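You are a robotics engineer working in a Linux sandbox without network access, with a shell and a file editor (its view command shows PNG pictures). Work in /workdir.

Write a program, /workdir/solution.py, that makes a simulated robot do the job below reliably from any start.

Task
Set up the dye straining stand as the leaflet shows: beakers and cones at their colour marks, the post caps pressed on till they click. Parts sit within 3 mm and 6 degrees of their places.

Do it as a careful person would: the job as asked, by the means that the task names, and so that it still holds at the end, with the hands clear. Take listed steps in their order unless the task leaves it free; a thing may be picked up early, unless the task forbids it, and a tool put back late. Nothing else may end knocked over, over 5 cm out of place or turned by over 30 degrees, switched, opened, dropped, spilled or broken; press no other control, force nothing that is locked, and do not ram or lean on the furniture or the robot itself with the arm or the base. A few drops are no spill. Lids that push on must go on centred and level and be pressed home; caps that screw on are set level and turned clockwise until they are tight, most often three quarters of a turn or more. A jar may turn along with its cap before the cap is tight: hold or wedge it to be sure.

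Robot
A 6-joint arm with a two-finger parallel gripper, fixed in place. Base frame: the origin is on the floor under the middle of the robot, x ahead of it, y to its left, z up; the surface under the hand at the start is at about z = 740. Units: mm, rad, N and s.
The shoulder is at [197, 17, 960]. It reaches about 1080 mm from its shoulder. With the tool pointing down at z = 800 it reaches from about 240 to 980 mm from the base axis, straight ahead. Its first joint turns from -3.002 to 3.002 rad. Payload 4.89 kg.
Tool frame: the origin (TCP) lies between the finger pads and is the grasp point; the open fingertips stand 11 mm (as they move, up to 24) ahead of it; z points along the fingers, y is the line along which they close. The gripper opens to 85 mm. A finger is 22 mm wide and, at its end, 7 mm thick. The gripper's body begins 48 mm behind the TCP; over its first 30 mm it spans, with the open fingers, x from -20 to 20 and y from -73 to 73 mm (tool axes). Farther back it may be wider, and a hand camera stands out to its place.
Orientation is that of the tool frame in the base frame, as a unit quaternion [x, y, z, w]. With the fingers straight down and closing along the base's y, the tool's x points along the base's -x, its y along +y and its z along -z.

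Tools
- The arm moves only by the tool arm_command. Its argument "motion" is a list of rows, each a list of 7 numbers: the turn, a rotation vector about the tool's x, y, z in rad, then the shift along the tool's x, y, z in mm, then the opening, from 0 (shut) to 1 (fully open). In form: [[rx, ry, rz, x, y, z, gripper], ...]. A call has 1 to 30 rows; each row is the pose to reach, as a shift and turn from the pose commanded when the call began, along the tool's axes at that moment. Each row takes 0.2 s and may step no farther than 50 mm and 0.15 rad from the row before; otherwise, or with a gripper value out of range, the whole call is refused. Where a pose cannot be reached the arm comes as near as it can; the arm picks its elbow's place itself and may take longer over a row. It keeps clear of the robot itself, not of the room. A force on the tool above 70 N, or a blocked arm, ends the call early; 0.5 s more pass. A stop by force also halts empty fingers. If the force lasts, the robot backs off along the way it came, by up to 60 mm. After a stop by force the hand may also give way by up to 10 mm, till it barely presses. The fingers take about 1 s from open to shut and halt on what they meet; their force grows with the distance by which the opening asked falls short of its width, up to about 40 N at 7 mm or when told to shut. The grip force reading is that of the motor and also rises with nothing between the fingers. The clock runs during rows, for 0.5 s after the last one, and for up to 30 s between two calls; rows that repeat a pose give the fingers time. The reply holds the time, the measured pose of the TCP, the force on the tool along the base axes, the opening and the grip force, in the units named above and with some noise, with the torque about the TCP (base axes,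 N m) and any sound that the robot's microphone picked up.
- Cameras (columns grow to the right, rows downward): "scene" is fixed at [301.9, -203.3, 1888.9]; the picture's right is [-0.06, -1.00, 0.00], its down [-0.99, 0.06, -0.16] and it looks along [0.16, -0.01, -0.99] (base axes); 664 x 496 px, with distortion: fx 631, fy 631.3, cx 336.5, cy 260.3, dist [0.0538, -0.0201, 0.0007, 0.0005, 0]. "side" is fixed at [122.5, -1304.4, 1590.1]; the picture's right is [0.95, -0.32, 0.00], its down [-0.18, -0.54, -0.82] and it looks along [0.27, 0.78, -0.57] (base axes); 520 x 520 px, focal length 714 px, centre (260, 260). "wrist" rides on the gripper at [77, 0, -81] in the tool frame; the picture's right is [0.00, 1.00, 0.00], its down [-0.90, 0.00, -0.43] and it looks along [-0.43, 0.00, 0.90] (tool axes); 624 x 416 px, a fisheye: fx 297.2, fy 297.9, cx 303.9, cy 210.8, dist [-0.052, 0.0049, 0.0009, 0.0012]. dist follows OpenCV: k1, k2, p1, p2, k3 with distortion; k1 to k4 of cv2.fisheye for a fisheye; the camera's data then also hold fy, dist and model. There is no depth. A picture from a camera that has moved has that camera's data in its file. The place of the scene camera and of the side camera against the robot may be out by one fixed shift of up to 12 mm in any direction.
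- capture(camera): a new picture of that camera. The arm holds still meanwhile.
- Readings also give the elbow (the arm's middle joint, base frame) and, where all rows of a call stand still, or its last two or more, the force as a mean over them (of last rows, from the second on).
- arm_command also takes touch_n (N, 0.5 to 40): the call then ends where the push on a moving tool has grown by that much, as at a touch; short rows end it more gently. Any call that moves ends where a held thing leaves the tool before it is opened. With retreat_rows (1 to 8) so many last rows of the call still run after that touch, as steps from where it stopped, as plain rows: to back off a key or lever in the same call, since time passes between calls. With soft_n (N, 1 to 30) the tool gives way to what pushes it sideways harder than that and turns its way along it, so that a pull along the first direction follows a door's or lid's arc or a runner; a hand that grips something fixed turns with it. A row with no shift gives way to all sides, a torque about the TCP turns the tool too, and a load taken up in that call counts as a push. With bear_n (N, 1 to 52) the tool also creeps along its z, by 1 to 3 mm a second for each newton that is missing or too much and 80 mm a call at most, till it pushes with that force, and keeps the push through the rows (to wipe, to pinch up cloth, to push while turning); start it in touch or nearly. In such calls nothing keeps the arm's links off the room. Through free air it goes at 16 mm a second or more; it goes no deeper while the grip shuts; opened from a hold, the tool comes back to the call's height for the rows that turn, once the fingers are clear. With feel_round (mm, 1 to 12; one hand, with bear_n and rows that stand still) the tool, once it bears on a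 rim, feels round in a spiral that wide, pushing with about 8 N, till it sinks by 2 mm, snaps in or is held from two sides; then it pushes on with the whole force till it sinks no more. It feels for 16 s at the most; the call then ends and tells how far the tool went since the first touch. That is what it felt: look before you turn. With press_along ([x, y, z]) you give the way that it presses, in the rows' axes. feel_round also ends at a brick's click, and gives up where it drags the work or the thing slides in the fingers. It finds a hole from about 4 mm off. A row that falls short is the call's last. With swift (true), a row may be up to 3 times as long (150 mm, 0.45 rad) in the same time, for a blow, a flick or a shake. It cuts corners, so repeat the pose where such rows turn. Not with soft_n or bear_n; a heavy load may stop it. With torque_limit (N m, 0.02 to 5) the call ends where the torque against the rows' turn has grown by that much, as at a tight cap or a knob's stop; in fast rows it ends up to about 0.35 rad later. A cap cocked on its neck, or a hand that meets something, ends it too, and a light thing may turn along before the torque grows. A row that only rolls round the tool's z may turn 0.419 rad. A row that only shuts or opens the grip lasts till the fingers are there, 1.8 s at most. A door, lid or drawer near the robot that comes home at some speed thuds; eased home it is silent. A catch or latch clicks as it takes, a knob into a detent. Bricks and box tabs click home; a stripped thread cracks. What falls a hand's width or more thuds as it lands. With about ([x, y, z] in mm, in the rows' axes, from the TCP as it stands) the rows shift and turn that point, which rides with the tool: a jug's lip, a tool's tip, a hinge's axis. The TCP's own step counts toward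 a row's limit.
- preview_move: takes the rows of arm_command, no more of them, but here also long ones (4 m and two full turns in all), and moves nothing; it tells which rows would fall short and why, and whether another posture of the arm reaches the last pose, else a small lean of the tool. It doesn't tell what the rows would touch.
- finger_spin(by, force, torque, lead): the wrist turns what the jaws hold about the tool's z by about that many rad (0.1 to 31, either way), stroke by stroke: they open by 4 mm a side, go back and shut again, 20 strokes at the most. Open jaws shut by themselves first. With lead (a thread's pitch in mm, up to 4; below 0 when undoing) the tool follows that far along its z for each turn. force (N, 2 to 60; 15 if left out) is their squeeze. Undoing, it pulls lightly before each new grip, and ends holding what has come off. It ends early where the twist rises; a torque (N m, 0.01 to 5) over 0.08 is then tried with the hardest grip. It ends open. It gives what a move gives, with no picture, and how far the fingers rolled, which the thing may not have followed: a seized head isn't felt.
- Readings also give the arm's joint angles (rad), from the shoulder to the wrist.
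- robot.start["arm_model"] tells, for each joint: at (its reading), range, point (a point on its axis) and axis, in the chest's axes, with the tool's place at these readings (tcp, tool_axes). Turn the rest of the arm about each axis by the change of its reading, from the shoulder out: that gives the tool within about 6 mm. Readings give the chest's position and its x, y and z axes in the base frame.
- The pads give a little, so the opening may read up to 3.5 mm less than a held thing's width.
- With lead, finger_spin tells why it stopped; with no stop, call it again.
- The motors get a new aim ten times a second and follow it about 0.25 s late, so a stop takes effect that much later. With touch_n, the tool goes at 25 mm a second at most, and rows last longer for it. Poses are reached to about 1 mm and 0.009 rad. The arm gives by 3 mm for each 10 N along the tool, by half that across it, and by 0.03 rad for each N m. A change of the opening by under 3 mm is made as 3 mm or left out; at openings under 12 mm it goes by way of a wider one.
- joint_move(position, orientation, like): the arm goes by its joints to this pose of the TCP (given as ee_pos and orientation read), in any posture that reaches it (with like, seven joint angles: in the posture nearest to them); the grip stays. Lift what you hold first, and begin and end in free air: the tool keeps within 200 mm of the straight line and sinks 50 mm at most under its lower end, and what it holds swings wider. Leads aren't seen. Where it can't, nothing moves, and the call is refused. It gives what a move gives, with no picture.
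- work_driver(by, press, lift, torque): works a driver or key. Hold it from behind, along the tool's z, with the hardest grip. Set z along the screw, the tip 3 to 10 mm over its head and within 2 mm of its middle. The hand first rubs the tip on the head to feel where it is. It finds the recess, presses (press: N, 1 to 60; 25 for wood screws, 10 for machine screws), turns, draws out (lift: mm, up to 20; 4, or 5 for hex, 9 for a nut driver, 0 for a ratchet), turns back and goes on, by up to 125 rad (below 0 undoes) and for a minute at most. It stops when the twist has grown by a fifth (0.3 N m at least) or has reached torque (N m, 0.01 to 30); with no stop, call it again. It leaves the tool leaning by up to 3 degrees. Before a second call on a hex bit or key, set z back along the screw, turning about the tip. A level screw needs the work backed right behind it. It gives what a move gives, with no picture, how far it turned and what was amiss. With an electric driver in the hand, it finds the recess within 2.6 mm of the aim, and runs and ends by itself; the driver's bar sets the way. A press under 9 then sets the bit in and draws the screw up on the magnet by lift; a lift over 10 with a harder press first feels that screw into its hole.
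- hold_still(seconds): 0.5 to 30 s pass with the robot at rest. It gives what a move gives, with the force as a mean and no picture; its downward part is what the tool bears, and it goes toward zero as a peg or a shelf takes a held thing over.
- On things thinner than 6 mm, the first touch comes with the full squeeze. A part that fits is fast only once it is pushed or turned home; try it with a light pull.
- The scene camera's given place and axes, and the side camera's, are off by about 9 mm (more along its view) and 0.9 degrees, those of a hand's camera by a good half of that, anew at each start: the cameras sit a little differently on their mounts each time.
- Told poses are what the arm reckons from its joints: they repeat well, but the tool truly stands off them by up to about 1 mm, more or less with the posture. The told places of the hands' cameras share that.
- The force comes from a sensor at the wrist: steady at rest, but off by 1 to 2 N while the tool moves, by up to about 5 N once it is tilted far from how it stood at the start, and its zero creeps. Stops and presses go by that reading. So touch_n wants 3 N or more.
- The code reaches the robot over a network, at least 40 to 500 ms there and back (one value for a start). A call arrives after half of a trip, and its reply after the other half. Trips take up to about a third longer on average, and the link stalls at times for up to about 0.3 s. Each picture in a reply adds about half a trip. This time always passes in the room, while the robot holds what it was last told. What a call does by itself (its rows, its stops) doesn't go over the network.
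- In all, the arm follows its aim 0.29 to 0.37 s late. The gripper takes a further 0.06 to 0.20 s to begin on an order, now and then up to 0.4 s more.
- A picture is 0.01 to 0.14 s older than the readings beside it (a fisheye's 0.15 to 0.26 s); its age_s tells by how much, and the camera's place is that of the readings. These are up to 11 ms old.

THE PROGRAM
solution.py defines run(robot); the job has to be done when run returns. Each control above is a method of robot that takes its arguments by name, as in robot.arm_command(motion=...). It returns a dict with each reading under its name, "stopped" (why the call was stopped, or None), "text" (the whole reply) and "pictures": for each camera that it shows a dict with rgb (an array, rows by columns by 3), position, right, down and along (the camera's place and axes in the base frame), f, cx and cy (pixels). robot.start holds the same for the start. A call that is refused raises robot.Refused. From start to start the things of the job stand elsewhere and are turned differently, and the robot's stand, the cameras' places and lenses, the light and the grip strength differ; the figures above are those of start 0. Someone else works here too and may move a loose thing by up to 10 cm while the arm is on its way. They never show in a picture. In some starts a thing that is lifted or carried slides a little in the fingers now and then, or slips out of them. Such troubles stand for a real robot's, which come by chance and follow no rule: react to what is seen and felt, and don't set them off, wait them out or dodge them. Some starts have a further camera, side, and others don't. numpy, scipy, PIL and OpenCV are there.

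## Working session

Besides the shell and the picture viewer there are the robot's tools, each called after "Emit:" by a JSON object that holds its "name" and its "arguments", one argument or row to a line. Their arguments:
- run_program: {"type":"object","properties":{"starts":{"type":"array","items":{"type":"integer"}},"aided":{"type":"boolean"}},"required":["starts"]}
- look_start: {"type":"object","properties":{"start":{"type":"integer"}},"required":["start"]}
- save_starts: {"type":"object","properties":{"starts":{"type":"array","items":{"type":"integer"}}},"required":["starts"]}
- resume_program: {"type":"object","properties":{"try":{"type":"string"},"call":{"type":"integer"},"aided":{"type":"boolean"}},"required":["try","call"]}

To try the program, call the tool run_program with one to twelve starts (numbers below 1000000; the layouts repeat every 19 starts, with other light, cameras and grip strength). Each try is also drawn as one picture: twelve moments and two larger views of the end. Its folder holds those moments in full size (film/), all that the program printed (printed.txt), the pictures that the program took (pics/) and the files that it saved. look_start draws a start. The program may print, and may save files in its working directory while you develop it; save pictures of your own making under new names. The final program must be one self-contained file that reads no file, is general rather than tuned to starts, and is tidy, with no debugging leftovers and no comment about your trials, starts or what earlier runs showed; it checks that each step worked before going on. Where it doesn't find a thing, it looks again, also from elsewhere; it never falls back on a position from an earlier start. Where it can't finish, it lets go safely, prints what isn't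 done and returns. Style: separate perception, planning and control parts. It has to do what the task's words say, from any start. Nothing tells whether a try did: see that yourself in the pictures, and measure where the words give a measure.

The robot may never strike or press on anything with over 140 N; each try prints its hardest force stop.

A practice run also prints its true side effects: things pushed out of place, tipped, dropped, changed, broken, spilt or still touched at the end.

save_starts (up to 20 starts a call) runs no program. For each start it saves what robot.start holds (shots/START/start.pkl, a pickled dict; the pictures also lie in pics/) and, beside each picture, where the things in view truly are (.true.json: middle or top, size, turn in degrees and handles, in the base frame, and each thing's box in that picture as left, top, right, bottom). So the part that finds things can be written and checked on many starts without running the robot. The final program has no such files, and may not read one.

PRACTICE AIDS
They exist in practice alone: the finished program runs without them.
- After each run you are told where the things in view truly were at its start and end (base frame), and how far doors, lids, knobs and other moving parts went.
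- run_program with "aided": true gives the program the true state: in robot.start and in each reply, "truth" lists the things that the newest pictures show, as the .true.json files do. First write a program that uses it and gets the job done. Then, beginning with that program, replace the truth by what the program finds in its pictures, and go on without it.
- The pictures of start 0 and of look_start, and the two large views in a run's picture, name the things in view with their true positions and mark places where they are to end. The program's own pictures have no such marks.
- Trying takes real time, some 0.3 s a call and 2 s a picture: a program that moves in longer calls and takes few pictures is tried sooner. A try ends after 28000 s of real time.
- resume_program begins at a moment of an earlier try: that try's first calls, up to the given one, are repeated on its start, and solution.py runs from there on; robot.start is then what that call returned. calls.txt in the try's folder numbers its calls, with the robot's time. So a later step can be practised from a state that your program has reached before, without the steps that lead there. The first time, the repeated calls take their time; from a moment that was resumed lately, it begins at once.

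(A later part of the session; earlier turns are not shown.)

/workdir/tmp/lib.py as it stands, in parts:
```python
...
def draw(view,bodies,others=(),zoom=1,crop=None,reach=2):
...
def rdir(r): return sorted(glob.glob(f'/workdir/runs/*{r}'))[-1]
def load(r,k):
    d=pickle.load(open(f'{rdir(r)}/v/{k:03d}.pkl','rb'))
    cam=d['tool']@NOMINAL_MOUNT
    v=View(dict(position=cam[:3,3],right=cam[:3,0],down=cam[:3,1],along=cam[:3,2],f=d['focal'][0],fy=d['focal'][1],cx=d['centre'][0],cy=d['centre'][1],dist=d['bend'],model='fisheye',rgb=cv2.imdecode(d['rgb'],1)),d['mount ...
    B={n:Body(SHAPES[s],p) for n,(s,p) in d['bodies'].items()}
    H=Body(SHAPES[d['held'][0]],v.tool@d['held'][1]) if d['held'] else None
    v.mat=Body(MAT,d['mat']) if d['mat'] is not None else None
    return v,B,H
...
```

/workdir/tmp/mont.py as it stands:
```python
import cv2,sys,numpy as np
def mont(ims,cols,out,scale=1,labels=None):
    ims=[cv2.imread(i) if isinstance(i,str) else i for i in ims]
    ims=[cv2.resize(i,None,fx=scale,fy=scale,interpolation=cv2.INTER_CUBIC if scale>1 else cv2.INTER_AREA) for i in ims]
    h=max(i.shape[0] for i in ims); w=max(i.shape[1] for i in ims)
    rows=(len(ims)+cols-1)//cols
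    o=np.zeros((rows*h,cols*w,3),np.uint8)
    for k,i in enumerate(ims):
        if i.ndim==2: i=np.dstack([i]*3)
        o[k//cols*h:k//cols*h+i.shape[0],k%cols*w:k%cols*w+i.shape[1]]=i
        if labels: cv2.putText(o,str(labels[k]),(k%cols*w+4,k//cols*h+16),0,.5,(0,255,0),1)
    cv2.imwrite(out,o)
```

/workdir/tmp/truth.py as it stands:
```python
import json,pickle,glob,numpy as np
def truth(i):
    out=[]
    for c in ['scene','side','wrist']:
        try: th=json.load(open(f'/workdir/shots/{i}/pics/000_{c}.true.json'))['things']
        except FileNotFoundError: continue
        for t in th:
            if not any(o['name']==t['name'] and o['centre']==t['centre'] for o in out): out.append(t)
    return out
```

Emit:
{"name": "run_program", "arguments": {
  "starts": [33,1,2,3,4,5],
  "aided": true
}}

```text
start 33: the program ran to its end; ended at 639 s after 342 calls; force stops 0; side effects: none; picture: runs/013_start33/film.png
truly, at the start (base frame, mm): stand base middle [421.0, -242.0, 765.0], turned -89.0 degrees; well plate middle [244.0, 83.0, 755.0], turned 79.0 degrees; bridge middle [286.0, -246.0, 755.0], turned -89.0 degrees; square post middle [481.0, 139.0, 816.0], turned -89.0 degrees; square post middle [483.0, 59.0, 816.0], turned -89.0 degrees; yellow beaker middle [378.0, 60.0, 778.0], turned -89.0 degrees; yellow filter cone middle [495.0, -620.0, 789.0], turned -89.0 degrees; mesh sieve middle [376.0, -469.0, 759.0], turned -1.0 degrees; pink beaker middle [395.0, -45.0, 778.0], turned 46.0 degrees; pink filter cone middle [492.0, -472.0, 789.0], turned -89.0 degrees; mesh sieve middle [362.0, -549.0, 759.0], turned -169.0 degrees; teal beaker middle [354.0, 144.0, 778.0], turned 12.0 degrees; teal filter cone middle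 [493.0, -546.0, 789.0], turned -89.0 degrees; mesh sieve middle [336.0, -641.0, 759.0], turned 54.0 degrees; pestle middle [485.0, -26.0, 795.0], turned -89.0 degrees; post cap middle [268.0, -479.0, 758.0], turned 118.0 degrees
truly, at the end (base frame, mm): stand base middle [421.0, -242.0, 765.0], turned -89.0 degrees; well plate middle [439.0, -242.0, 777.0], turned 92.0 degrees; bridge middle [286.0, -246.0, 755.0], turned -89.0 degrees; square post middle [442.0, -370.0, 822.0], turned -178.0 degrees; square post middle [435.0, -114.0, 822.0], turned -89.0 degrees; yellow beaker middle [437.0, -169.0, 800.0], turned -134.0 degrees; yellow filter cone middle [495.0, -620.0, 789.0], turned -89.0 degrees; mesh sieve middle [376.0, -469.0, 759.0], turned -1.0 degrees; pink beaker middle [448.0, -51.0, 773.0], turned 73.0 degrees; pink filter cone middle [492.0, -472.0, 789.0], turned -89.0 degrees; mesh sieve middle [362.0, -549.0, 759.0], turned -169.0 degrees; teal beaker middle [441.0, -317.0, 800.0], turned -87.0 degrees; teal filter cone middle [493.0, -546.0, 789.0], turned -89.0 degrees; mesh sieve middle [336.0, -641.0, 759.0], turned 54.0 degrees; pestle middle [485.0, -26.0, 795.0], turned -88.0 degrees; post cap middle [268.0, -479.0, 758.0], turned 118.0 degrees
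Setback: the pink beaker slipped out of the fingers.
Setback: no pink beaker was found that the hand can take.
Setback: the teal beaker slipped out of the fingers.
Setback: the teal beaker slipped out of the fingers.
Setback: no pink beaker was found that the hand can take.
Setback: no pink beaker was found that the hand can take.
Setback: no pink beaker was found that the hand can take.
Setback: no pink beaker was found that the hand can take.
Not done: pink beaker, bridge, first cap, second cap, yellow cone, pink cone, teal cone, sieve for the yellow cone, sieve for the pink cone, sieve for the teal cone, pestle.

start 1: the program ran to its end; ended at 864 s after 522 calls; force stops 0; side effects: none; picture: runs/013_start1/film.png
truly, at the start (base frame, mm): stand base middle [430.0, -240.0, 765.0], turned -90.0 degrees; well plate middle [331.0, 59.0, 755.0], turned 101.0 degrees; bridge middle [274.0, -227.0, 755.0], turned 102.0 degrees; square post middle [500.0, 140.0, 816.0], turned -90.0 degrees; square post middle [500.0, 60.0, 816.0], turned -90.0 degrees; yellow beaker middle [447.0, 60.0, 778.0], turned 74.0 degrees; yellow filter cone middle [495.0, -619.0, 789.0], turned -90.0 degrees; mesh sieve middle [407.0, -457.0, 759.0], turned -45.0 degrees; pink beaker middle [422.0, -17.0, 778.0], turned -7.0 degrees; pink filter cone middle [495.0, -471.0, 789.0], turned -90.0 degrees; mesh sieve middle [409.0, -556.0, 759.0], turned -22.0 degrees; teal beaker middle [435.0, 181.0, 778.0], turned -74.0 degrees; teal filter cone middle [495.0, -545.0, 789.0], turned -90.0 degrees; mesh sieve middle [398.0, -658.0, 759.0], turned 31.0 degrees; pestle middle [483.0, -57.0, 795.0], turned -80.0 degrees; post cap middle [262.0, -528.0, 758.0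], turned -90.0 degrees
truly, at the end (base frame, mm): stand base middle [430.0, -240.0, 765.0], turned -90.0 degrees; well plate middle [448.0, -239.0, 777.0], turned 90.0 degrees; bridge middle [448.0, -240.0, 872.0], turned 90.0 degrees; square post middle [448.0, -368.0, 822.0], turned -180.0 degrees; square post middle [448.0, -112.0, 822.0], turned -90.0 degrees; yellow beaker middle [448.0, -166.0, 800.0], turned 30.0 degrees; yellow filter cone middle [448.0, -166.0, 860.0], turned -79.0 degrees; mesh sieve middle [448.0, -166.0, 895.0], turned -105.0 degrees; pink beaker middle [448.0, -240.0, 800.0], turned -22.0 degrees; pink filter cone middle [449.0, -241.0, 860.0], turned -79.0 degrees; mesh sieve middle [448.0, -240.0, 895.0], turned -53.0 degrees; teal beaker middle [448.0, -313.0, 800.0], turned -136.0 degrees; teal filter cone middle [448.0, -314.0, 860.0], turned -90.0 degrees; mesh sieve middle [448.0, -314.0, 895.0], turned 1.0 degrees; pestle middle [394.0, -357.0, 801.0], turned 10.0 degrees; post cap middle [448.0, -112.0, 887.0], turned 0.0 degrees
Setback: the well plate slipped out of the fingers.
Setback: the post slipped out of the fingers.
Setback: the teal beaker slipped out of the fingers.
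Setback: the yellow cone slipped out of the fingers.
Setback: the pink cone slipped out of the fingers.
The stand is set up.

start 2: the program ran to its end; ended at 652 s after 388 calls; force stops 0; side effects: none; picture: runs/013_start2/film.png
truly, at the start (base frame, mm): stand base middle [530.0, -240.0, 765.0], turned -90.0 degrees; well plate middle [360.0, 54.0, 755.0], turned -110.0 degrees; bridge middle [358.0, -215.0, 755.0], turned -98.0 degrees; square post middle [600.0, 140.0, 816.0], turned -90.0 degrees; square post middle [600.0, 60.0, 816.0], turned -90.0 degrees; yellow beaker middle [495.0, 63.0, 778.0], turned -90.0 degrees; yellow filter cone middle [595.0, -619.0, 789.0], turned -90.0 degrees; mesh sieve middle [443.0, -436.0, 759.0], turned -80.0 degrees; pink beaker middle [531.0, -22.0, 778.0], turned 141.0 degrees; pink filter cone middle [595.0, -471.0, 789.0], turned -90.0 degrees; mesh sieve middle [498.0, -521.0, 759.0], turned -139.0 degrees; teal beaker middle [543.0, 135.0, 778.0], turned -46.0 degrees; teal filter cone middle [595.0, -545.0, 789.0], turned -90.0 degrees; mesh sieve middle [427.0, -638.0, 759.0], turned 111.0 degrees; pestle middle [594.0, 7.0, 795.0], turned 81.0 degrees; post cap middle [355.0, -529.0, 758.0], turned -107.0 degrees
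truly, at the end (base frame, mm): stand base middle [530.0, -240.0, 765.0], turned -90.0 degrees; well plate middle [548.0, -240.0, 777.0], turned 90.0 degrees; bridge middle [358.0, -215.0, 755.0], turned -98.0 degrees; square post middle [600.0, 140.0, 816.0], turned -90.0 degrees; square post middle [579.0, -55.0, 772.0], turned 90.0 degrees; yellow beaker middle [495.0, 63.0, 778.0], turned -90.0 degrees; yellow filter cone middle [595.0, -619.0, 789.0], turned -90.0 degrees; mesh sieve middle [443.0, -436.0, 759.0], turned -80.0 degrees; pink beaker middle [531.0, -22.0, 778.0], turned 141.0 degrees; pink filter cone middle [595.0, -471.0, 789.0], turned -90.0 degrees; mesh sieve middle [498.0, -521.0, 759.0], turned -139.0 degrees; teal beaker middle [543.0, 135.0, 778.0], turned -46.0 degrees; teal filter cone middle [595.0, -545.0, 789.0], turned -90.0 degrees; mesh sieve middle [427.0, -638.0, 759.0], turned 111.0 degrees; pestle middle [594.0, 7.0, 795.0], turned 81.0 degrees; post cap middle [355.0, -529.0, 758.0], turned -107.0 degrees
Setback: the post slipped out of the fingers.
Setback: no post was found that the hand can take.
Setback: no post was found that the hand can take.
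Setback: no post was found that the hand can take.
Setback: no post was found that the hand can take.
Setback: no post was found that the hand can take.
Setback: no post was found that the hand can take.
Setback: no post was found that the hand can take.
Setback: no post was found that the hand can take.
Setback: no post was found that the hand can take.
Setback: no post was found that the hand can take.
Setback: no post was found that the hand can take.
Not done: first post, second post, yellow beaker, pink beaker, teal beaker, bridge, first cap, second cap, yellow cone, pink cone, teal cone, sieve for the yellow cone, sieve for the pink cone, sieve for the teal cone, pestle.

start 3: the program ran to its end; ended at 597 s after 286 calls; force stops 0; side effects: none; picture: runs/013_start3/film.png
truly, at the start (base frame, mm): stand base middle [430.0, -390.0, 765.0], turned -90.0 degrees; well plate middle [295.0, -85.0, 755.0], turned -90.0 degrees; bridge middle [277.0, -446.0, 755.0], turned -100.0 degrees; square post middle [500.0, -10.0, 816.0], turned -90.0 degrees; square post middle [500.0, -90.0, 816.0], turned -90.0 degrees; yellow beaker middle [395.0, -87.0, 778.0], turned -90.0 degrees; yellow filter cone middle [495.0, -769.0, 789.0], turned -90.0 degrees; mesh sieve middle [385.0, -602.0, 759.0], turned -90.0 degrees; pink beaker middle [480.0, -160.0, 778.0], turned -172.0 degrees; pink filter cone middle [495.0, -621.0, 789.0], turned -90.0 degrees; mesh sieve middle [407.0, -771.0, 759.0], turned 70.0 degrees; teal beaker middle [395.0, -5.0, 778.0], turned -90.0 degrees; teal filter cone middle [495.0, -695.0, 789.0], turned -90.0 degrees; mesh sieve middle [313.0, -777.0, 759.0], turned -100.0 degrees; pestle middle [524.0, -225.0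, 795.0], turned -33.0 degrees; post cap middle [295.0, -630.0, 758.0], turned -90.0 degrees
truly, at the end (base frame, mm): stand base middle [430.0, -390.0, 765.0], turned -90.0 degrees; well plate middle [449.0, -390.0, 777.0], turned 90.0 degrees; bridge middle [277.0, -446.0, 755.0], turned -100.0 degrees; square post middle [448.0, -517.0, 822.0], turned -180.0 degrees; square post middle [448.0, -262.0, 822.0], turned 180.0 degrees; yellow beaker middle [449.0, -317.0, 800.0], turned -120.0 degrees; yellow filter cone middle [495.0, -769.0, 789.0], turned -90.0 degrees; mesh sieve middle [385.0, -602.0, 759.0], turned -90.0 degrees; pink beaker middle [448.0, -390.0, 800.0], turned 174.0 degrees; pink filter cone middle [495.0, -621.0, 789.0], turned -90.0 degrees; mesh sieve middle [407.0, -771.0, 759.0], turned 70.0 degrees; teal beaker middle [378.0, -382.0, 795.0], turned 93.0 degrees; teal filter cone middle [495.0, -695.0, 789.0], turned -90.0 degrees; mesh sieve middle [313.0, -777.0, 759.0], turned -100.0 degrees; pestle middle [524.0, -225.0, 795.0], turned -33.0 degrees; post cap middle [295.0, -630.0, 758.0], turned -90.0 degrees
Setback: the well plate could not be carried to the stand.
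Setback: the teal beaker slipped out of the fingers.
Setback: no teal beaker was found that the hand can take.
Setback: no teal beaker was found that the hand can take.
Setback: no teal beaker was found that the hand can take.
Setback: no teal beaker was found that the hand can take.
Setback: no teal beaker was found that the hand can take.
Not done: teal beaker, bridge, first cap, second cap, yellow cone, pink cone, teal cone, sieve for the yellow cone, sieve for the pink cone, sieve for the teal cone, pestle.

start 4: the program ran to its end; ended at 388 s after 214 calls; force stops 0; side effects: none; picture: runs/013_start4/film.png
truly, at the start (base frame, mm): stand base middle [480.0, -290.0, 765.0], turned -90.0 degrees; well plate middle [334.0, -23.0, 755.0], turned -97.0 degrees; bridge middle [345.0, -290.0, 755.0], turned -90.0 degrees; square post middle [550.0, 90.0, 816.0], turned -90.0 degrees; square post middle [550.0, 10.0, 816.0], turned -90.0 degrees; yellow beaker middle [420.0, 1.0, 778.0], turned -160.0 degrees; yellow filter cone middle [545.0, -669.0, 789.0], turned -90.0 degrees; mesh sieve middle [415.0, -514.0, 759.0], turned -96.0 degrees; pink beaker middle [504.0, -54.0, 778.0], turned -176.0 degrees; pink filter cone middle [545.0, -521.0, 789.0], turned -90.0 degrees; mesh sieve middle [435.0, -588.0, 759.0], turned -90.0 degrees; teal beaker middle [492.0, 89.0, 778.0], turned -62.0 degrees; teal filter cone middle [545.0, -595.0, 789.0], turned -90.0 degrees; mesh sieve middle [372.0, -685.0, 759.0], turned -25.0 degrees; pestle middle [571.0, -116.0, 795.0], turned 18.0 degrees; post cap middle [332.0, -511.0, 758.0], turned 127.0 degrees
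truly, at the end (base frame, mm): stand base middle [480.0, -290.0, 765.0], turned -90.0 degrees; well plate middle [498.0, -290.0, 777.0], turned -90.0 degrees; bridge middle [345.0, -290.0, 755.0], turned -90.0 degrees; square post middle [303.0, -52.0, 760.0], turned -122.0 degrees; square post middle [498.0, -162.0, 822.0], turned -90.0 degrees; yellow beaker middle [420.0, 1.0, 778.0], turned -160.0 degrees; yellow filter cone middle [545.0, -669.0, 789.0], turned -90.0 degrees; mesh sieve middle [415.0, -514.0, 759.0], turned -96.0 degrees; pink beaker middle [504.0, -54.0, 778.0], turned -176.0 degrees; pink filter cone middle [545.0, -521.0, 789.0], turned -90.0 degrees; mesh sieve middle [435.0, -588.0, 759.0], turned -90.0 degrees; teal beaker middle [492.0, 89.0, 778.0], turned -62.0 degrees; teal filter cone middle [545.0, -595.0, 789.0], turned -90.0 degrees; mesh sieve middle [372.0, -685.0, 759.0], turned -25.0 degrees; pestle middle [571.0, -116.0, 795.0], turned 18.0 degrees; post cap middle [332.0, -511.0, 758.0], turned 127.0 degrees
Setback: the post slipped out of the fingers.
Setback: the post slipped out of the fingers.
Setback: no post was found that the hand can take.
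Setback: no post was found that the hand can take.
Setback: no post was found that the hand can take.
Setback: no post was found that the hand can take.
Setback: no post was found that the hand can take.
Not done: second post, yellow beaker, pink beaker, teal beaker, bridge, first cap, second cap, yellow cone, pink cone, teal cone, sieve for the yellow cone, sieve for the pink cone, sieve for the teal cone, pestle.

start 5: the program ran to its end; ended at 303 s after 176 calls; force stops 0; side effects: none; picture: runs/013_start5/film.png
truly, at the start (base frame, mm): stand base middle [535.0, -190.0, 765.0], turned -89.0 degrees; well plate middle [356.0, 189.0, 755.0], turned 93.0 degrees; bridge middle [366.0, -168.0, 755.0], turned 92.0 degrees; square post middle [602.0, 191.0, 816.0], turned -89.0 degrees; square post middle [602.0, 111.0, 816.0], turned -89.0 degrees; yellow beaker middle [497.0, 113.0, 778.0], turned -89.0 degrees; yellow filter cone middle [603.0, -568.0, 789.0], turned -89.0 degrees; mesh sieve middle [455.0, -405.0, 759.0], turned -179.0 degrees; pink beaker middle [473.0, 46.0, 778.0], turned 101.0 degrees; pink filter cone middle [602.0, -420.0, 789.0], turned -89.0 degrees; mesh sieve middle [493.0, -488.0, 759.0], turned -89.0 degrees; teal beaker middle [531.0, 188.0, 778.0], turned -109.0 degrees; teal filter cone middle [603.0, -494.0, 789.0], turned -89.0 degrees; mesh sieve middle [463.0, -574.0, 759.0], turned -120.0 degrees; pestle middle [553.0, 21.0, 795.0], turned 119.0 degrees; post cap middle [398.0, -364.0, 758.0], turned 129.0 degrees
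truly, at the end (base frame, mm): stand base middle [535.0, -190.0, 765.0], turned -89.0 degrees; well plate middle [553.0, -190.0, 777.0], turned -90.0 degrees; bridge middle [365.0, -168.0, 755.0], turned 92.0 degrees; square post middle [417.0, -2.0, 760.0], turned 177.0 degrees; square post middle [552.0, -62.0, 822.0], turned -90.0 degrees; yellow beaker middle [497.0, 113.0, 778.0], turned -89.0 degrees; yellow filter cone middle [603.0, -568.0, 789.0], turned -89.0 degrees; mesh sieve middle [455.0, -405.0, 759.0], turned -179.0 degrees; pink beaker middle [475.0, 49.0, 778.0], turned 110.0 degrees; pink filter cone middle [602.0, -420.0, 789.0], turned -89.0 degrees; mesh sieve middle [493.0, -488.0, 759.0], turned -89.0 degrees; teal beaker middle [531.0, 188.0, 778.0], turned -109.0 degrees; teal filter cone middle [603.0, -494.0, 789.0], turned -89.0 degrees; mesh sieve middle [463.0, -574.0, 759.0], turned -120.0 degrees; pestle middle [553.0, 21.0, 795.0], turned 119.0 degrees; post cap middle [398.0, -364.0, 758.0], turned 129.0 degrees
Setback: the post slipped out of the fingers.
Setback: no post was found that the hand can take.
Setback: no post was found that the hand can take.
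Setback: no post was found that the hand can take.
Setback: no post was found that the hand can take.
Setback: no post was found that the hand can take.
Not done: second post, yellow beaker, pink beaker, teal beaker, bridge, first cap, second cap, yellow cone, pink cone, teal cone, sieve for the yellow cone, sieve for the pink cone, sieve for the teal cone, pestle.
```

```bash
cd /workdir && for s in 33 2 3 4 5; do echo == $s; grep -nE "STEP|INDUCED|SETBACK|study|locate|plan |stayed" runs/013_start$s/dev.txt | cut -c1-210 | awk '/INDUCED|SETBACK/{f=1} f' | head -14; done
```

```text
== 33
147:INDUCED drop at [394.96 -43.91 863.59] False
148:SETBACK the pink beaker slipped out of the fingers
153:STEP pink beaker t=247 real=425 call=145
155:  locate loose pink beaker 0 False (394.4 -43.4 748.5 | yaw -30.1 tilt 0.2) moved [0. 0. 0.] sup 0.01
157:  locate loose pink beaker 0 True (416.7 -41.3 778.5 | yaw 165.2 tilt 97.4) moved [49.77 -6.48 -2.84] sup 0.56
161:  study loose pink beaker 0 True (419.0 -42.2 772.5 | yaw 76.2 tilt 90.0) moved [ 2.62 -0.78 -2.19] sup 0.64 TRUE pink beaker err [-1.27  1.34 -0.48] tilt 90
162:SETBACK no pink beaker was found that the hand can take
167:STEP teal beaker t=293 real=476 call=166
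169:  locate loose pink beaker 0 True (419.3 -41.5 772.5 | yaw 73.0 tilt 90.0) moved [0.23 0.47 0.  ] sup 0.52
173:  study loose pink beaker 0 True (419.2 -42.0 772.5 | yaw 73.7 tilt 90.0) moved [-0.08 -0.4   0.01] sup 0.64 TRUE pink beaker err [-1.13  1.41 -0.47] tilt 90
174:  plan loose teal beaker 0 final (353.5 144.0 748.6 | yaw -0.0 tilt 0.0) lean 0/0 yaw -0/-60 open 62
176:  locate loose teal beaker 0 True (353.6 144.6 748.6 | yaw 0.7 tilt 0.0) moved [ 0.01  0.65 -0.01] sup 0.75
182:INDUCED drop at [353.53 144.46 864.02] False
183:SETBACK the teal beaker slipped out of the fingers
== 2
53:INDUCED drop at [ 547.53 -111.79  948.04] True
54:SETBACK the post slipped out of the fingers
59:STEP first post t=124 real=236 call=63
61:  locate loose post 0 False (546.4 -112.0 752.2 | yaw 0.1 tilt 0.4) moved [0. 0. 0.] sup 0.19
63:  locate loose post 0 True (606.0 -22.9 761.0 | yaw -91.6 tilt 76.3) moved [ 17.3   39.07 -42.26] sup 0.79
67:  study loose post 0 True (536.1 -105.8 786.6 | yaw -92.8 tilt 103.3) moved [13.9  16.84 -5.64] sup 0.73 TRUE square post err [-1.02 -0.87 -0.74] tilt 103
68:SETBACK no post was found that the hand can take
73:STEP second post t=164 real=289 call=84
75:  locate loose post 1 True (599.2 139.4 748.4 | yaw 0.1 tilt 0.0) moved [ 0.75 -0.2   0.  ] sup 0.75
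79:  study loose post 1 True (599.4 139.4 748.5 | yaw -0.1 tilt 0.0) moved [ 0.21 -0.06  0.01] sup 0.80 TRUE square post err [-0.55 -0.64 -0.54] tilt 0
81:  locate loose post 0 True (534.4 -107.0 789.6 | yaw -94.5 tilt 102.0) moved [-1.58 -0.76  4.33] sup 0.79
85:  study loose post 0 True (536.1 -105.7 788.4 | yaw -93.2 tilt 103.9) moved [ 1.62  0.7  -3.36] sup 0.77 TRUE square post err [-0.98 -0.93  0.23] tilt 103
86:SETBACK no post was found that the hand can take
91:STEP second post t=213 real=355 call=114
== 3
24:SETBACK the well plate could not be carried to the stand
35:STEP well plate t=98 real=194 call=43
38:  locate loose well plate 0 True (296.2 -85.1 748.7 | yaw 89.8 tilt 0.0) moved [ 0.05 -0.57  0.02] sup 0.98
45:  study loose well plate 0 True (296.5 -85.3 748.5 | yaw -90.2 tilt 0.0) moved [ 0.29 -0.12 -0.12] sup 0.98 TRUE well plate err [ 0.5  -0.26 -0.46] tilt 0
46:  plan loose well plate 0 final (296.5 -85.3 748.5 | yaw 89.8 tilt 0.0) lean 6/6 yaw 90/-90 open 72
49:  stayed True sup 0.96
86:STEP first post t=160 real=306 call=78
87:  plan loose post 0 final (500.5 -89.1 748.7 | yaw -0.6 tilt 0.0) lean 0/0 yaw -1/-90 open 36
90:  locate loose post 0 True (500.4 -89.4 748.7 | yaw 0.2 tilt 0.0) moved [-0.07 -0.33  0.01] sup 0.66
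125:STEP second post t=199 real=374 call=97
126:  plan loose post 1 final (500.6 -8.8 748.7 | yaw 0.8 tilt 0.0) lean 0/0 yaw 1/-90 open 36
129:  locate loose post 1 True (501.1 -9.2 748.7 | yaw -0.1 tilt 0.0) moved [ 0.48 -0.39 -0.05] sup 0.65
164:STEP yellow beaker t=238 real=438 call=117
165:  plan loose yellow beaker 0 final (395.1 -86.8 748.6 | yaw -30.0 tilt 0.0) lean 0/0 yaw -30/-60 open 62
== 4
52:INDUCED drop at [ 538.6   -25.   1015.31] True
53:SETBACK the post slipped out of the fingers
58:STEP first post t=122 real=226 call=62
60:  locate loose post 0 True (370.5 -138.8 771.5 | yaw -59.5 tilt 83.9) moved [-166.61 -180.42  -36.61] sup 0.57
64:  study loose post 0 False (370.5 -138.8 771.5 | yaw -59.5 tilt 83.9) moved [0. 0. 0.] sup 0.03 TRUE bridge err [27.62 84.61 23.7 ] tilt 0
66:  locate loose post 0 False (370.5 -138.8 771.5 | yaw -59.5 tilt 83.9) moved [0. 0. 0.] sup 0.07
68:  locate loose post 0 True (552.0 8.5 748.7 | yaw 91.9 tilt 0.0) moved [179.38 213.88  36.96] sup 0.59
72:  study loose post 0 True (551.0 8.0 748.6 | yaw 89.7 tilt 0.0) moved [-0.96 -0.53 -0.04] sup 0.75 TRUE square post err [-0.96 -1.03 -0.38] tilt 0
73:  plan loose post 0 final (551.0 8.0 748.6 | yaw -0.3 tilt 0.0) lean 0/0 yaw -0/-0 open 36
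75:  stayed True sup 0.67
103:STEP second post t=218 real=361 call=108
104:  plan loose post 1 final (549.0 89.2 748.7 | yaw 1.1 tilt 0.0) lean 0/0 yaw 1/-90 open 36
106:  locate loose post 1 True (548.7 89.1 748.7 | yaw 89.9 tilt 0.0) moved [-0.33 -0.1  -0.04] sup 0.69
112:INDUCED drop at [ 373.58 -151.28 1020.29] True
== 5
88:INDUCED drop at [ 441.73   20.13 1019.75] True
89:SETBACK the post slipped out of the fingers
94:STEP second post t=164 real=302 call=85
96:  locate loose post 0 True (419.7 65.1 760.4 | yaw -2.3 tilt 90.0) moved [-25.17 -22.29 -54.23] sup 0.74
100:  study loose post 0 True (419.8 65.1 759.7 | yaw -2.5 tilt 90.0) moved [-0.01 -0.01 -0.64] sup 0.77 TRUE square post err [-0.08  0.13 -0.25] tilt 90
101:SETBACK no post was found that the hand can take
106:STEP second post t=193 real=343 call=103
108:  locate loose post 0 True (420.9 65.3 761.2 | yaw -2.5 tilt 90.0) moved [1.09 0.21 1.44] sup 0.76
112:  study loose post 0 True (419.7 65.3 759.6 | yaw -2.6 tilt 90.0) moved [-1.25  0.04 -1.57] sup 0.77 TRUE square post err [-0.24  0.38 -0.38] tilt 90
113:SETBACK no post was found that the hand can take
118:STEP second post t=220 real=372 call=121
120:  locate loose post 0 True (420.3 64.9 760.9 | yaw -2.6 tilt 90.0) moved [ 0.49 -0.42  1.26] sup 0.79
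124:  study loose post 0 True (419.7 65.1 759.6 | yaw -2.6 tilt 90.0) moved [-0.55  0.17 -1.24] sup 0.76 TRUE square post err [-0.3   0.13 -0.36] tilt 90
125:SETBACK no post was found that the hand can take
```

```bash
cd /workdir/tmp && cat > t23.py <<'EOF'
from lib import *
import os
ims=[]
for s in (33,2,3,4,5):
    R=f'013_start{s}'
    L=open(rdir(R)+'/dev.txt').read().split('\n')
    i=next(k for k,l in enumerate(L) if 'that the hand can take' in l)
    k=[int(l.split()[1]) for l in L[:i] if l.startswith('   look')][-2]
    v,B,H=load(R,k); B=load(R,k+2)[1]
    ims.append(draw(v,[b for n,b in B.items() if n.startswith('loose')],list(B.values()),1))
ims.append(ims[0]*0)
cv2.imwrite('a.png',np.vstack([np.hstack(ims[:3]),np.hstack(ims[3:])]))
EOF
python3 t23.py
```

```text
(no output)
```

View /workdir/tmp/a.png

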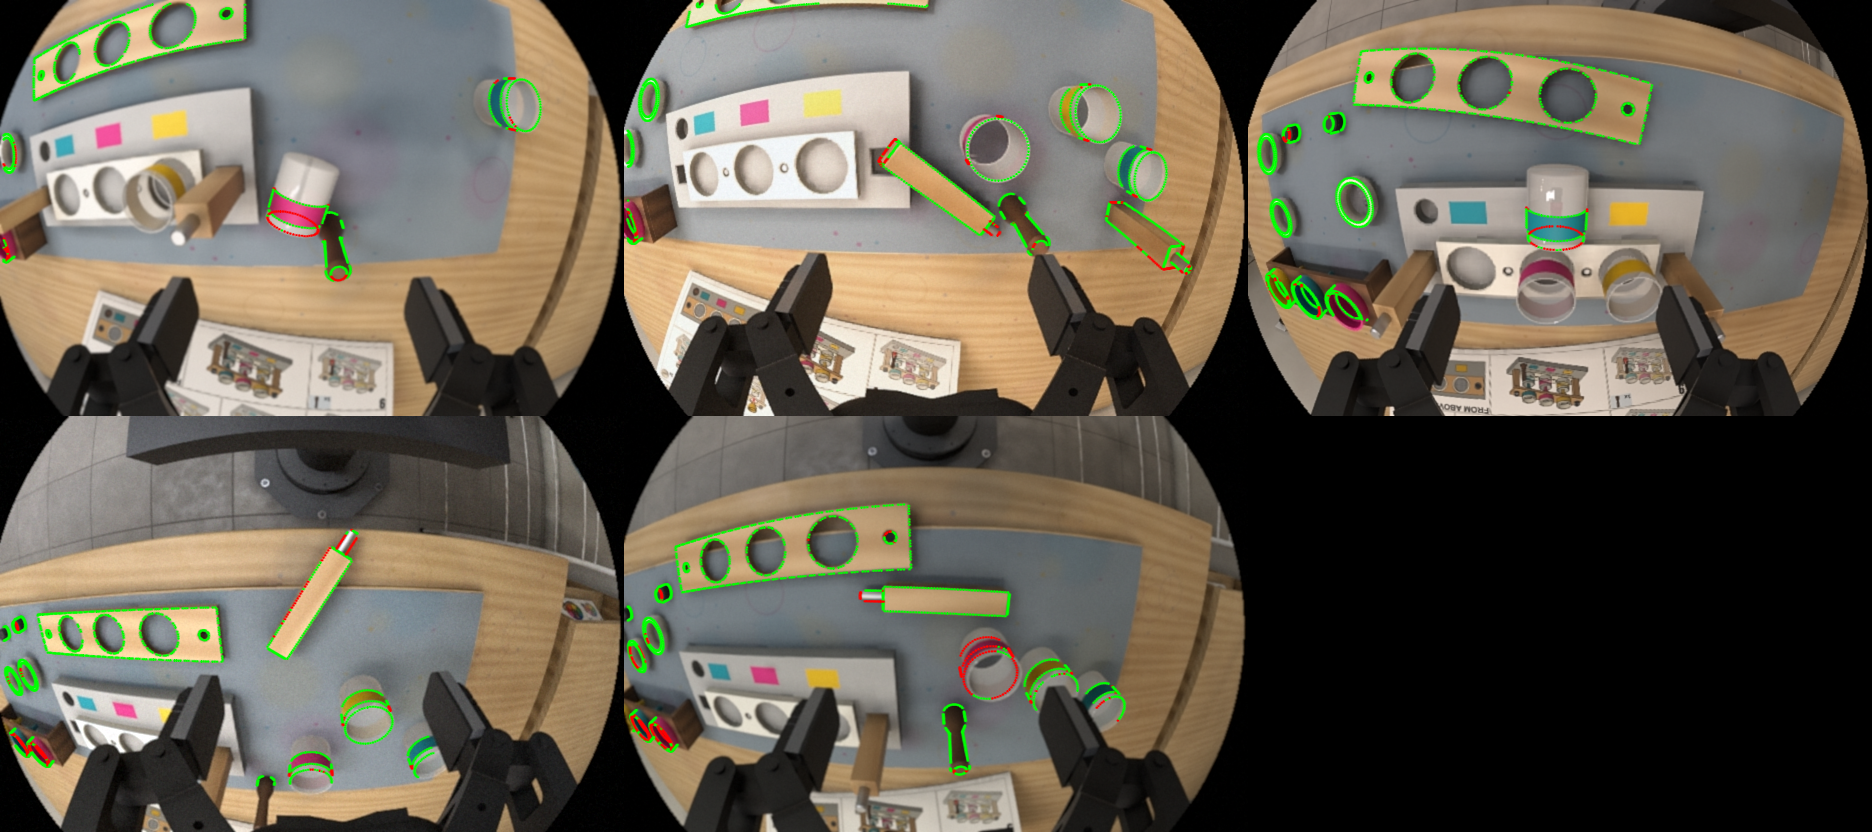

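```bash
cd /workdir && sed -n 12,36p runs/013_start3/dev.txt | cut -c1-330; grep -nE "INDUCED|SETBACK|study|locate|plan " runs/013_start1/dev.txt | cut -c1-200 | awk '/INDUCED/{f=7} f-->0'; ls runs/013_start33/state*
```

```text
  parts missing [] mat True []
STEP well plate t=42 real=110 call=26
  plan loose well plate 0 final (295.4 -84.7 748.6 | yaw 90.0 tilt 0.0) lean 6/6 yaw 90/-90 open 72
   send 22 {} ok short [ 0.3  -0.21  0.68] F [-0.5 -0.1  0. ] op 85.3 the upper arm leant on something, up to 15 N
   look 11 t=73 aim-view [ 0.23 -0.69  0.29] 0.49
  locate loose well plate 0 True (295.8 -84.8 748.6 | yaw 90.0 tilt 0.0) moved [ 0.36 -0.08 -0.03] sup 0.96
   send 12 {'touch_n': 4} ok short [-0.33 -0.48  0.47] F [ 0.3 -0.1  0.2] op 72.4 
   look 12 t=81 aim-view [-0.11 -0.25  0.49] 0.36
    held sup 0.93 n 293 d [-0.28 -0.12  0.01] rot [ 0.05 -0.01  0.02] FRESH
    TRUE well plate in tool [-36.43   0.65  18.73] err [-0.65 -0.77  0.48] tilt 0 est 0.1
  grasped op 58.0 of 58 gf 32.4
   send 30 {} NOT short [  69.8  -170.29   86.89] F [ 0.3  0.3 -1.3] op 58.0 the upper arm leant on something, up to 24 N stops so far: 1 stopped in row 3: the arm was blocked; the commanded pose is now the measured one
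SETBACK the well plate could not be carried to the stand
   send 3 {} ok short [0.1 0.1 1.2] F [ 0.5 -0.4 -1.6] op 58.0 the upper arm leant on something, up to 11 N stops so far: 1
   send 7 {} ok short [-0.4   0.23  0.76] F [ 0.6 -0.1 -0.5] op 58.0 the upper arm leant on something, up to 6 N stops so far: 1
   look 13 t=89 aim-view [ 0.06 -0.08  0.53] 0.25
    held sup 0.90 n 293 d [0.05 0.03 0.01] rot [ 0.03 -0.01 -0.02] 
    TRUE well plate in tool [-36.84   0.45  18.26] err [-0.18 -0.54  0.97] tilt 0 est 0.1
   send 6 {'touch_n': 5} ok short [-0.01 -0.53  0.15] F [ 0.6 -0.7 -0.6] op 58.0 stops so far: 1
   send 13 {'touch_n': 3} NOT short [-0.11 -0.23 -4.15] F [-0.1  0.1 -1. ] op 58.0 stops so far: 1 stopped in row 11: TOUCH
   send 1 {} ok short [-0.1  0.1  0. ] F [0.2 0.4 0. ] op 72.7 stops so far: 1
   send 4 {} ok short [ 0.38 -0.32 -0.2 ] F [ 0.   0.3 -0.4] op 72.7 stops so far: 1
  inspect []
STEP well plate t=98 real=194 call=43
   send 18 {} ok short [-0.09  0.48 -0.9 ] F [ 0.1  0.2 -0.8] op 85.3 the upper arm leant on something, up to 13 N stops so far: 1
22:INDUCED drop at [331.82  58.5  828.6 ] False
23:SETBACK the well plate slipped out of the fingers
27:  locate loose well plate 0 True (329.4 59.1 747.7 | yaw -79.6 tilt 0.0) moved [-2.49  0.1  -1.39] sup 0.98
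31:  study loose well plate 0 True (329.7 59.1 747.6 | yaw -79.6 tilt 0.0) moved [ 0.31  0.06 -0.1 ] sup 0.98 TRUE well plate err [ 0.68 -0.88 -1.41] tilt 0
32:  plan loose well plate 0 final (329.7 59.1 747.6 | yaw -79.6 tilt 0.0) lean 0/0 yaw -80/-90 open 72
63:  plan loose post 1 final (499.9 60.0 747.7 | yaw -0.3 tilt 0.0) lean 0/0 yaw -0/-0 open 36
65:  locate loose post 1 True (499.9 59.9 747.7 | yaw 0.2 tilt 0.0) moved [ 0.01 -0.02 -0.05] sup 0.74
71:INDUCED drop at [ 499.39   59.35 1015.39] False
72:SETBACK the post slipped out of the fingers
79:  locate loose post 1 True (499.6 58.9 747.7 | yaw 5.5 tilt 0.0) moved [ 0.33 -0.66 -0.48] sup 0.82
83:  study loose post 1 True (499.8 58.9 747.6 | yaw 5.6 tilt 0.0) moved [ 0.23 -0.02 -0.07] sup 0.82 TRUE square post err [ 0.79 -0.12 -1.38] tilt 0
84:  plan loose post 1 final (499.8 58.9 747.6 | yaw 5.6 tilt 0.0) lean 0/0 yaw 6/0 open 36
115:  plan loose post 0 final (499.8 139.8 747.7 | yaw 0.4 tilt 0.0) lean 0/0 yaw 0/-90 open 36
117:  locate loose post 0 True (500.8 139.6 747.7 | yaw 89.7 tilt 0.0) moved [ 1.06 -0.18  0.04] sup 0.74
218:INDUCED drop at [435.02 180.22 863.13] False
219:SETBACK the teal beaker slipped out of the fingers
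226:  locate loose teal beaker 0 True (435.5 180.1 747.7 | yaw -3.2 tilt 0.0) moved [ 0.54 -0.1  -0.27] sup 0.74
230:  study loose teal beaker 0 True (435.5 180.0 747.5 | yaw -7.7 tilt 0.0) moved [-0.03 -0.11 -0.15] sup 0.71 TRUE teal beaker err [ 0.5  -0.99 -1.46] tilt 0
231:  plan loose teal beaker 0 final (435.5 180.0 747.5 | yaw -0.0 tilt 0.0) lean 0/0 yaw -0/-60 open 62
263:  plan loose bridge 0 final (274.5 -226.8 747.8 | yaw -77.9 tilt 0.0) lean 0/0 yaw -78/-90 open 72
265:  locate loose bridge 0 True (274.9 -226.9 747.7 | yaw 102.0 tilt 0.0) moved [ 0.4  -0.09 -0.11] sup 0.97
376:INDUCED drop at [ 470.69 -591.1  1001.55] False
377:SETBACK the yellow cone slipped out of the fingers
384:  locate loose yellow cone 0 False (471.0 -590.9 804.4 | yaw -58.8 tilt 0.2) moved [0. 0. 0.] sup 0.07
386:  locate loose yellow cone 0 True (496.4 -618.5 753.7 | yaw -6.1 tilt 0.0) moved [ 25.5  -27.64 -50.7 ] sup 0.88
390:  study loose yellow cone 0 True (496.8 -618.8 753.6 | yaw -17.6 tilt 0.0) moved [ 0.38 -0.26 -0.07] sup 0.77 TRUE yellow filter cone err [ 0.75  0.21 -0.87] tilt 0
391:  plan loose yellow cone 0 final (496.8 -618.8 753.6 | yaw -60.0 tilt 0.0) lean 0/0 yaw -60/-45 open 70
424:  plan loose pink cone 0 final (495.9 -470.7 753.7 | yaw -60.0 tilt 0.0) lean 0/0 yaw -60/-45 open 70
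432:INDUCED drop at [ 496.75 -470.32  889.41] False
433:SETBACK the pink cone slipped out of the fingers
440:  locate loose pink cone 0 True (495.9 -470.1 753.7 | yaw -65.3 tilt 0.0) moved [-0.64  0.04  1.47] sup 0.79
444:  study loose pink cone 0 True (496.2 -469.9 753.7 | yaw -85.1 tilt 0.0) moved [ 0.26  0.2  -0.02] sup 0.79 TRUE pink filter cone err [ 1.19  0.08 -0.81] tilt 0
445:  plan loose pink cone 0 final (496.2 -469.9 753.7 | yaw -60.0 tilt 0.0) lean 0/0 yaw -60/-45 open 70
485:  plan loose teal cone 0 final (496.1 -544.7 753.7 | yaw -60.0 tilt 0.0) lean 0/0 yaw -60/-60 open 70
487:  locate loose teal cone 0 True (496.2 -544.9 753.7 | yaw 2.6 tilt 0.0) moved [ 0.11 -0.16  0.08] sup 0.79
runs/013_start33/state103.pkl
runs/013_start33/state125.pkl
runs/013_start33/state145.pkl
runs/013_start33/state166.pkl
runs/013_start33/state193.pkl
runs/013_start33/state238.pkl
runs/013_start33/state259.pkl
runs/013_start33/state26.pkl
runs/013_start33/state283.pkl
runs/013_start33/state317.pkl
runs/013_start33/state323.pkl
runs/013_start33/state64.pkl
runs/013_start33/state83.pkl
```

```bash
cd /workdir && grep -c "leant" runs/*/dev.txt | grep -v ":0"; grep -h -o "the [a-z ]* leant on[^,]*" runs/*/dev.txt | sort | uniq -c; grep -n "leant" runs/013_start3/dev.txt | cut -c1-200; ls runs/013_start3; head -50 runs/013_start3/calls.txt | tail -26 | cut -c1-160
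```

```text
runs/008_start1/dev.txt:2
runs/011_start3/dev.txt:5
runs/011_start8/dev.txt:2
runs/012_start22/dev.txt:3
runs/013_start3/dev.txt:14
     24 the upper arm leant on something
      2 the wrist leant on something
10:   send 7 {} ok short [-0.63 -0.11 -0.3 ] F [-0.2 -0.3 -0.6] op 85.3 the upper arm leant on something, up to 16 N
15:   send 22 {} ok short [ 0.3  -0.21  0.68] F [-0.5 -0.1  0. ] op 85.3 the upper arm leant on something, up to 15 N
23:   send 30 {} NOT short [  69.8  -170.29   86.89] F [ 0.3  0.3 -1.3] op 58.0 the upper arm leant on something, up to 24 N stops so far: 1 stopped in row 3: the arm was blocked; the commanded pose i
25:   send 3 {} ok short [0.1 0.1 1.2] F [ 0.5 -0.4 -1.6] op 58.0 the upper arm leant on something, up to 11 N stops so far: 1
26:   send 7 {} ok short [-0.4   0.23  0.76] F [ 0.6 -0.1 -0.5] op 58.0 the upper arm leant on something, up to 6 N stops so far: 1
36:   send 18 {} ok short [-0.09  0.48 -0.9 ] F [ 0.1  0.2 -0.8] op 85.3 the upper arm leant on something, up to 13 N stops so far: 1
39:   send 16 {} ok short [-0.   -0.41  0.95] F [-0.4 -0.2  0. ] op 85.3 the upper arm leant on something, up to 6 N stops so far: 1
41:   send 16 {} ok short [ 0.6   1.09 -0.27] F [-0.1  0.1 -0.1] op 85.3 the upper arm leant on something, up to 4 N stops so far: 1
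43:   send 16 {} ok short [-0.07 -0.2  -0.23] F [-0.4  0.  -0.1] op 85.3 the upper arm leant on something, up to 4 N stops so far: 1
47:   send 6 {} ok short [-0.36  0.71 -0.16] F [-0.1 -0.1  0.1] op 85.3 the upper arm leant on something, up to 8 N stops so far: 1
58:   send 30 {} ok short [1.27 0.49 0.47] F [-0.5  0.2 -0.3] op 58.0 the upper arm leant on something, up to 29 N stops so far: 1
138:   send 24 {} ok short [ 1.95 -0.28  0.81] F [-0.5  0.2 -0.4] op 22.0 the upper arm leant on something, up to 16 N stops so far: 1
177:   send 12 {} ok short [0.45 0.48 0.44] F [-0.6 -0.2 -0.3] op 47.5 the upper arm leant on something, up to 4 N stops so far: 1
217:   send 18 {} ok short [-0.1   0.69  0.92] F [-0.8 -0.5 -0.3] op 47.2 the upper arm leant on something, up to 9 N stops so far: 1
calls.txt
dev.txt
film
film.png
pics
printed.txt
solution.py
state117.pkl
state141.pkl
state161.pkl
state180.pkl
state201.pkl
state222.pkl
state243.pkl
state26.pkl
state264.pkl
state43.pkl
state78.pkl
state97.pkl
v
25 41.7 s arm_command
26 42.3 s capture
27 67.7 s preview_move
28 73.0 s arm_command
29 73.8 s capture
30 74.3 s preview_move
31 76.0 s arm_command
32 79.2 s arm_command
33 81.4 s arm_command
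34 82.0 s capture
35 84.0 s arm_command
36 85.3 s arm_command
37 86.7 s arm_command
38 88.9 s arm_command
39 89.5 s capture
40 91.8 s arm_command
41 94.7 s arm_command
42 96.2 s arm_command
43 97.8 s arm_command
44 98.1 s preview_move
45 102.5 s arm_command
46 103.1 s capture
47 103.6 s preview_move
48 107.7 s arm_command
49 108.3 s capture
50 108.7 s preview_move
```

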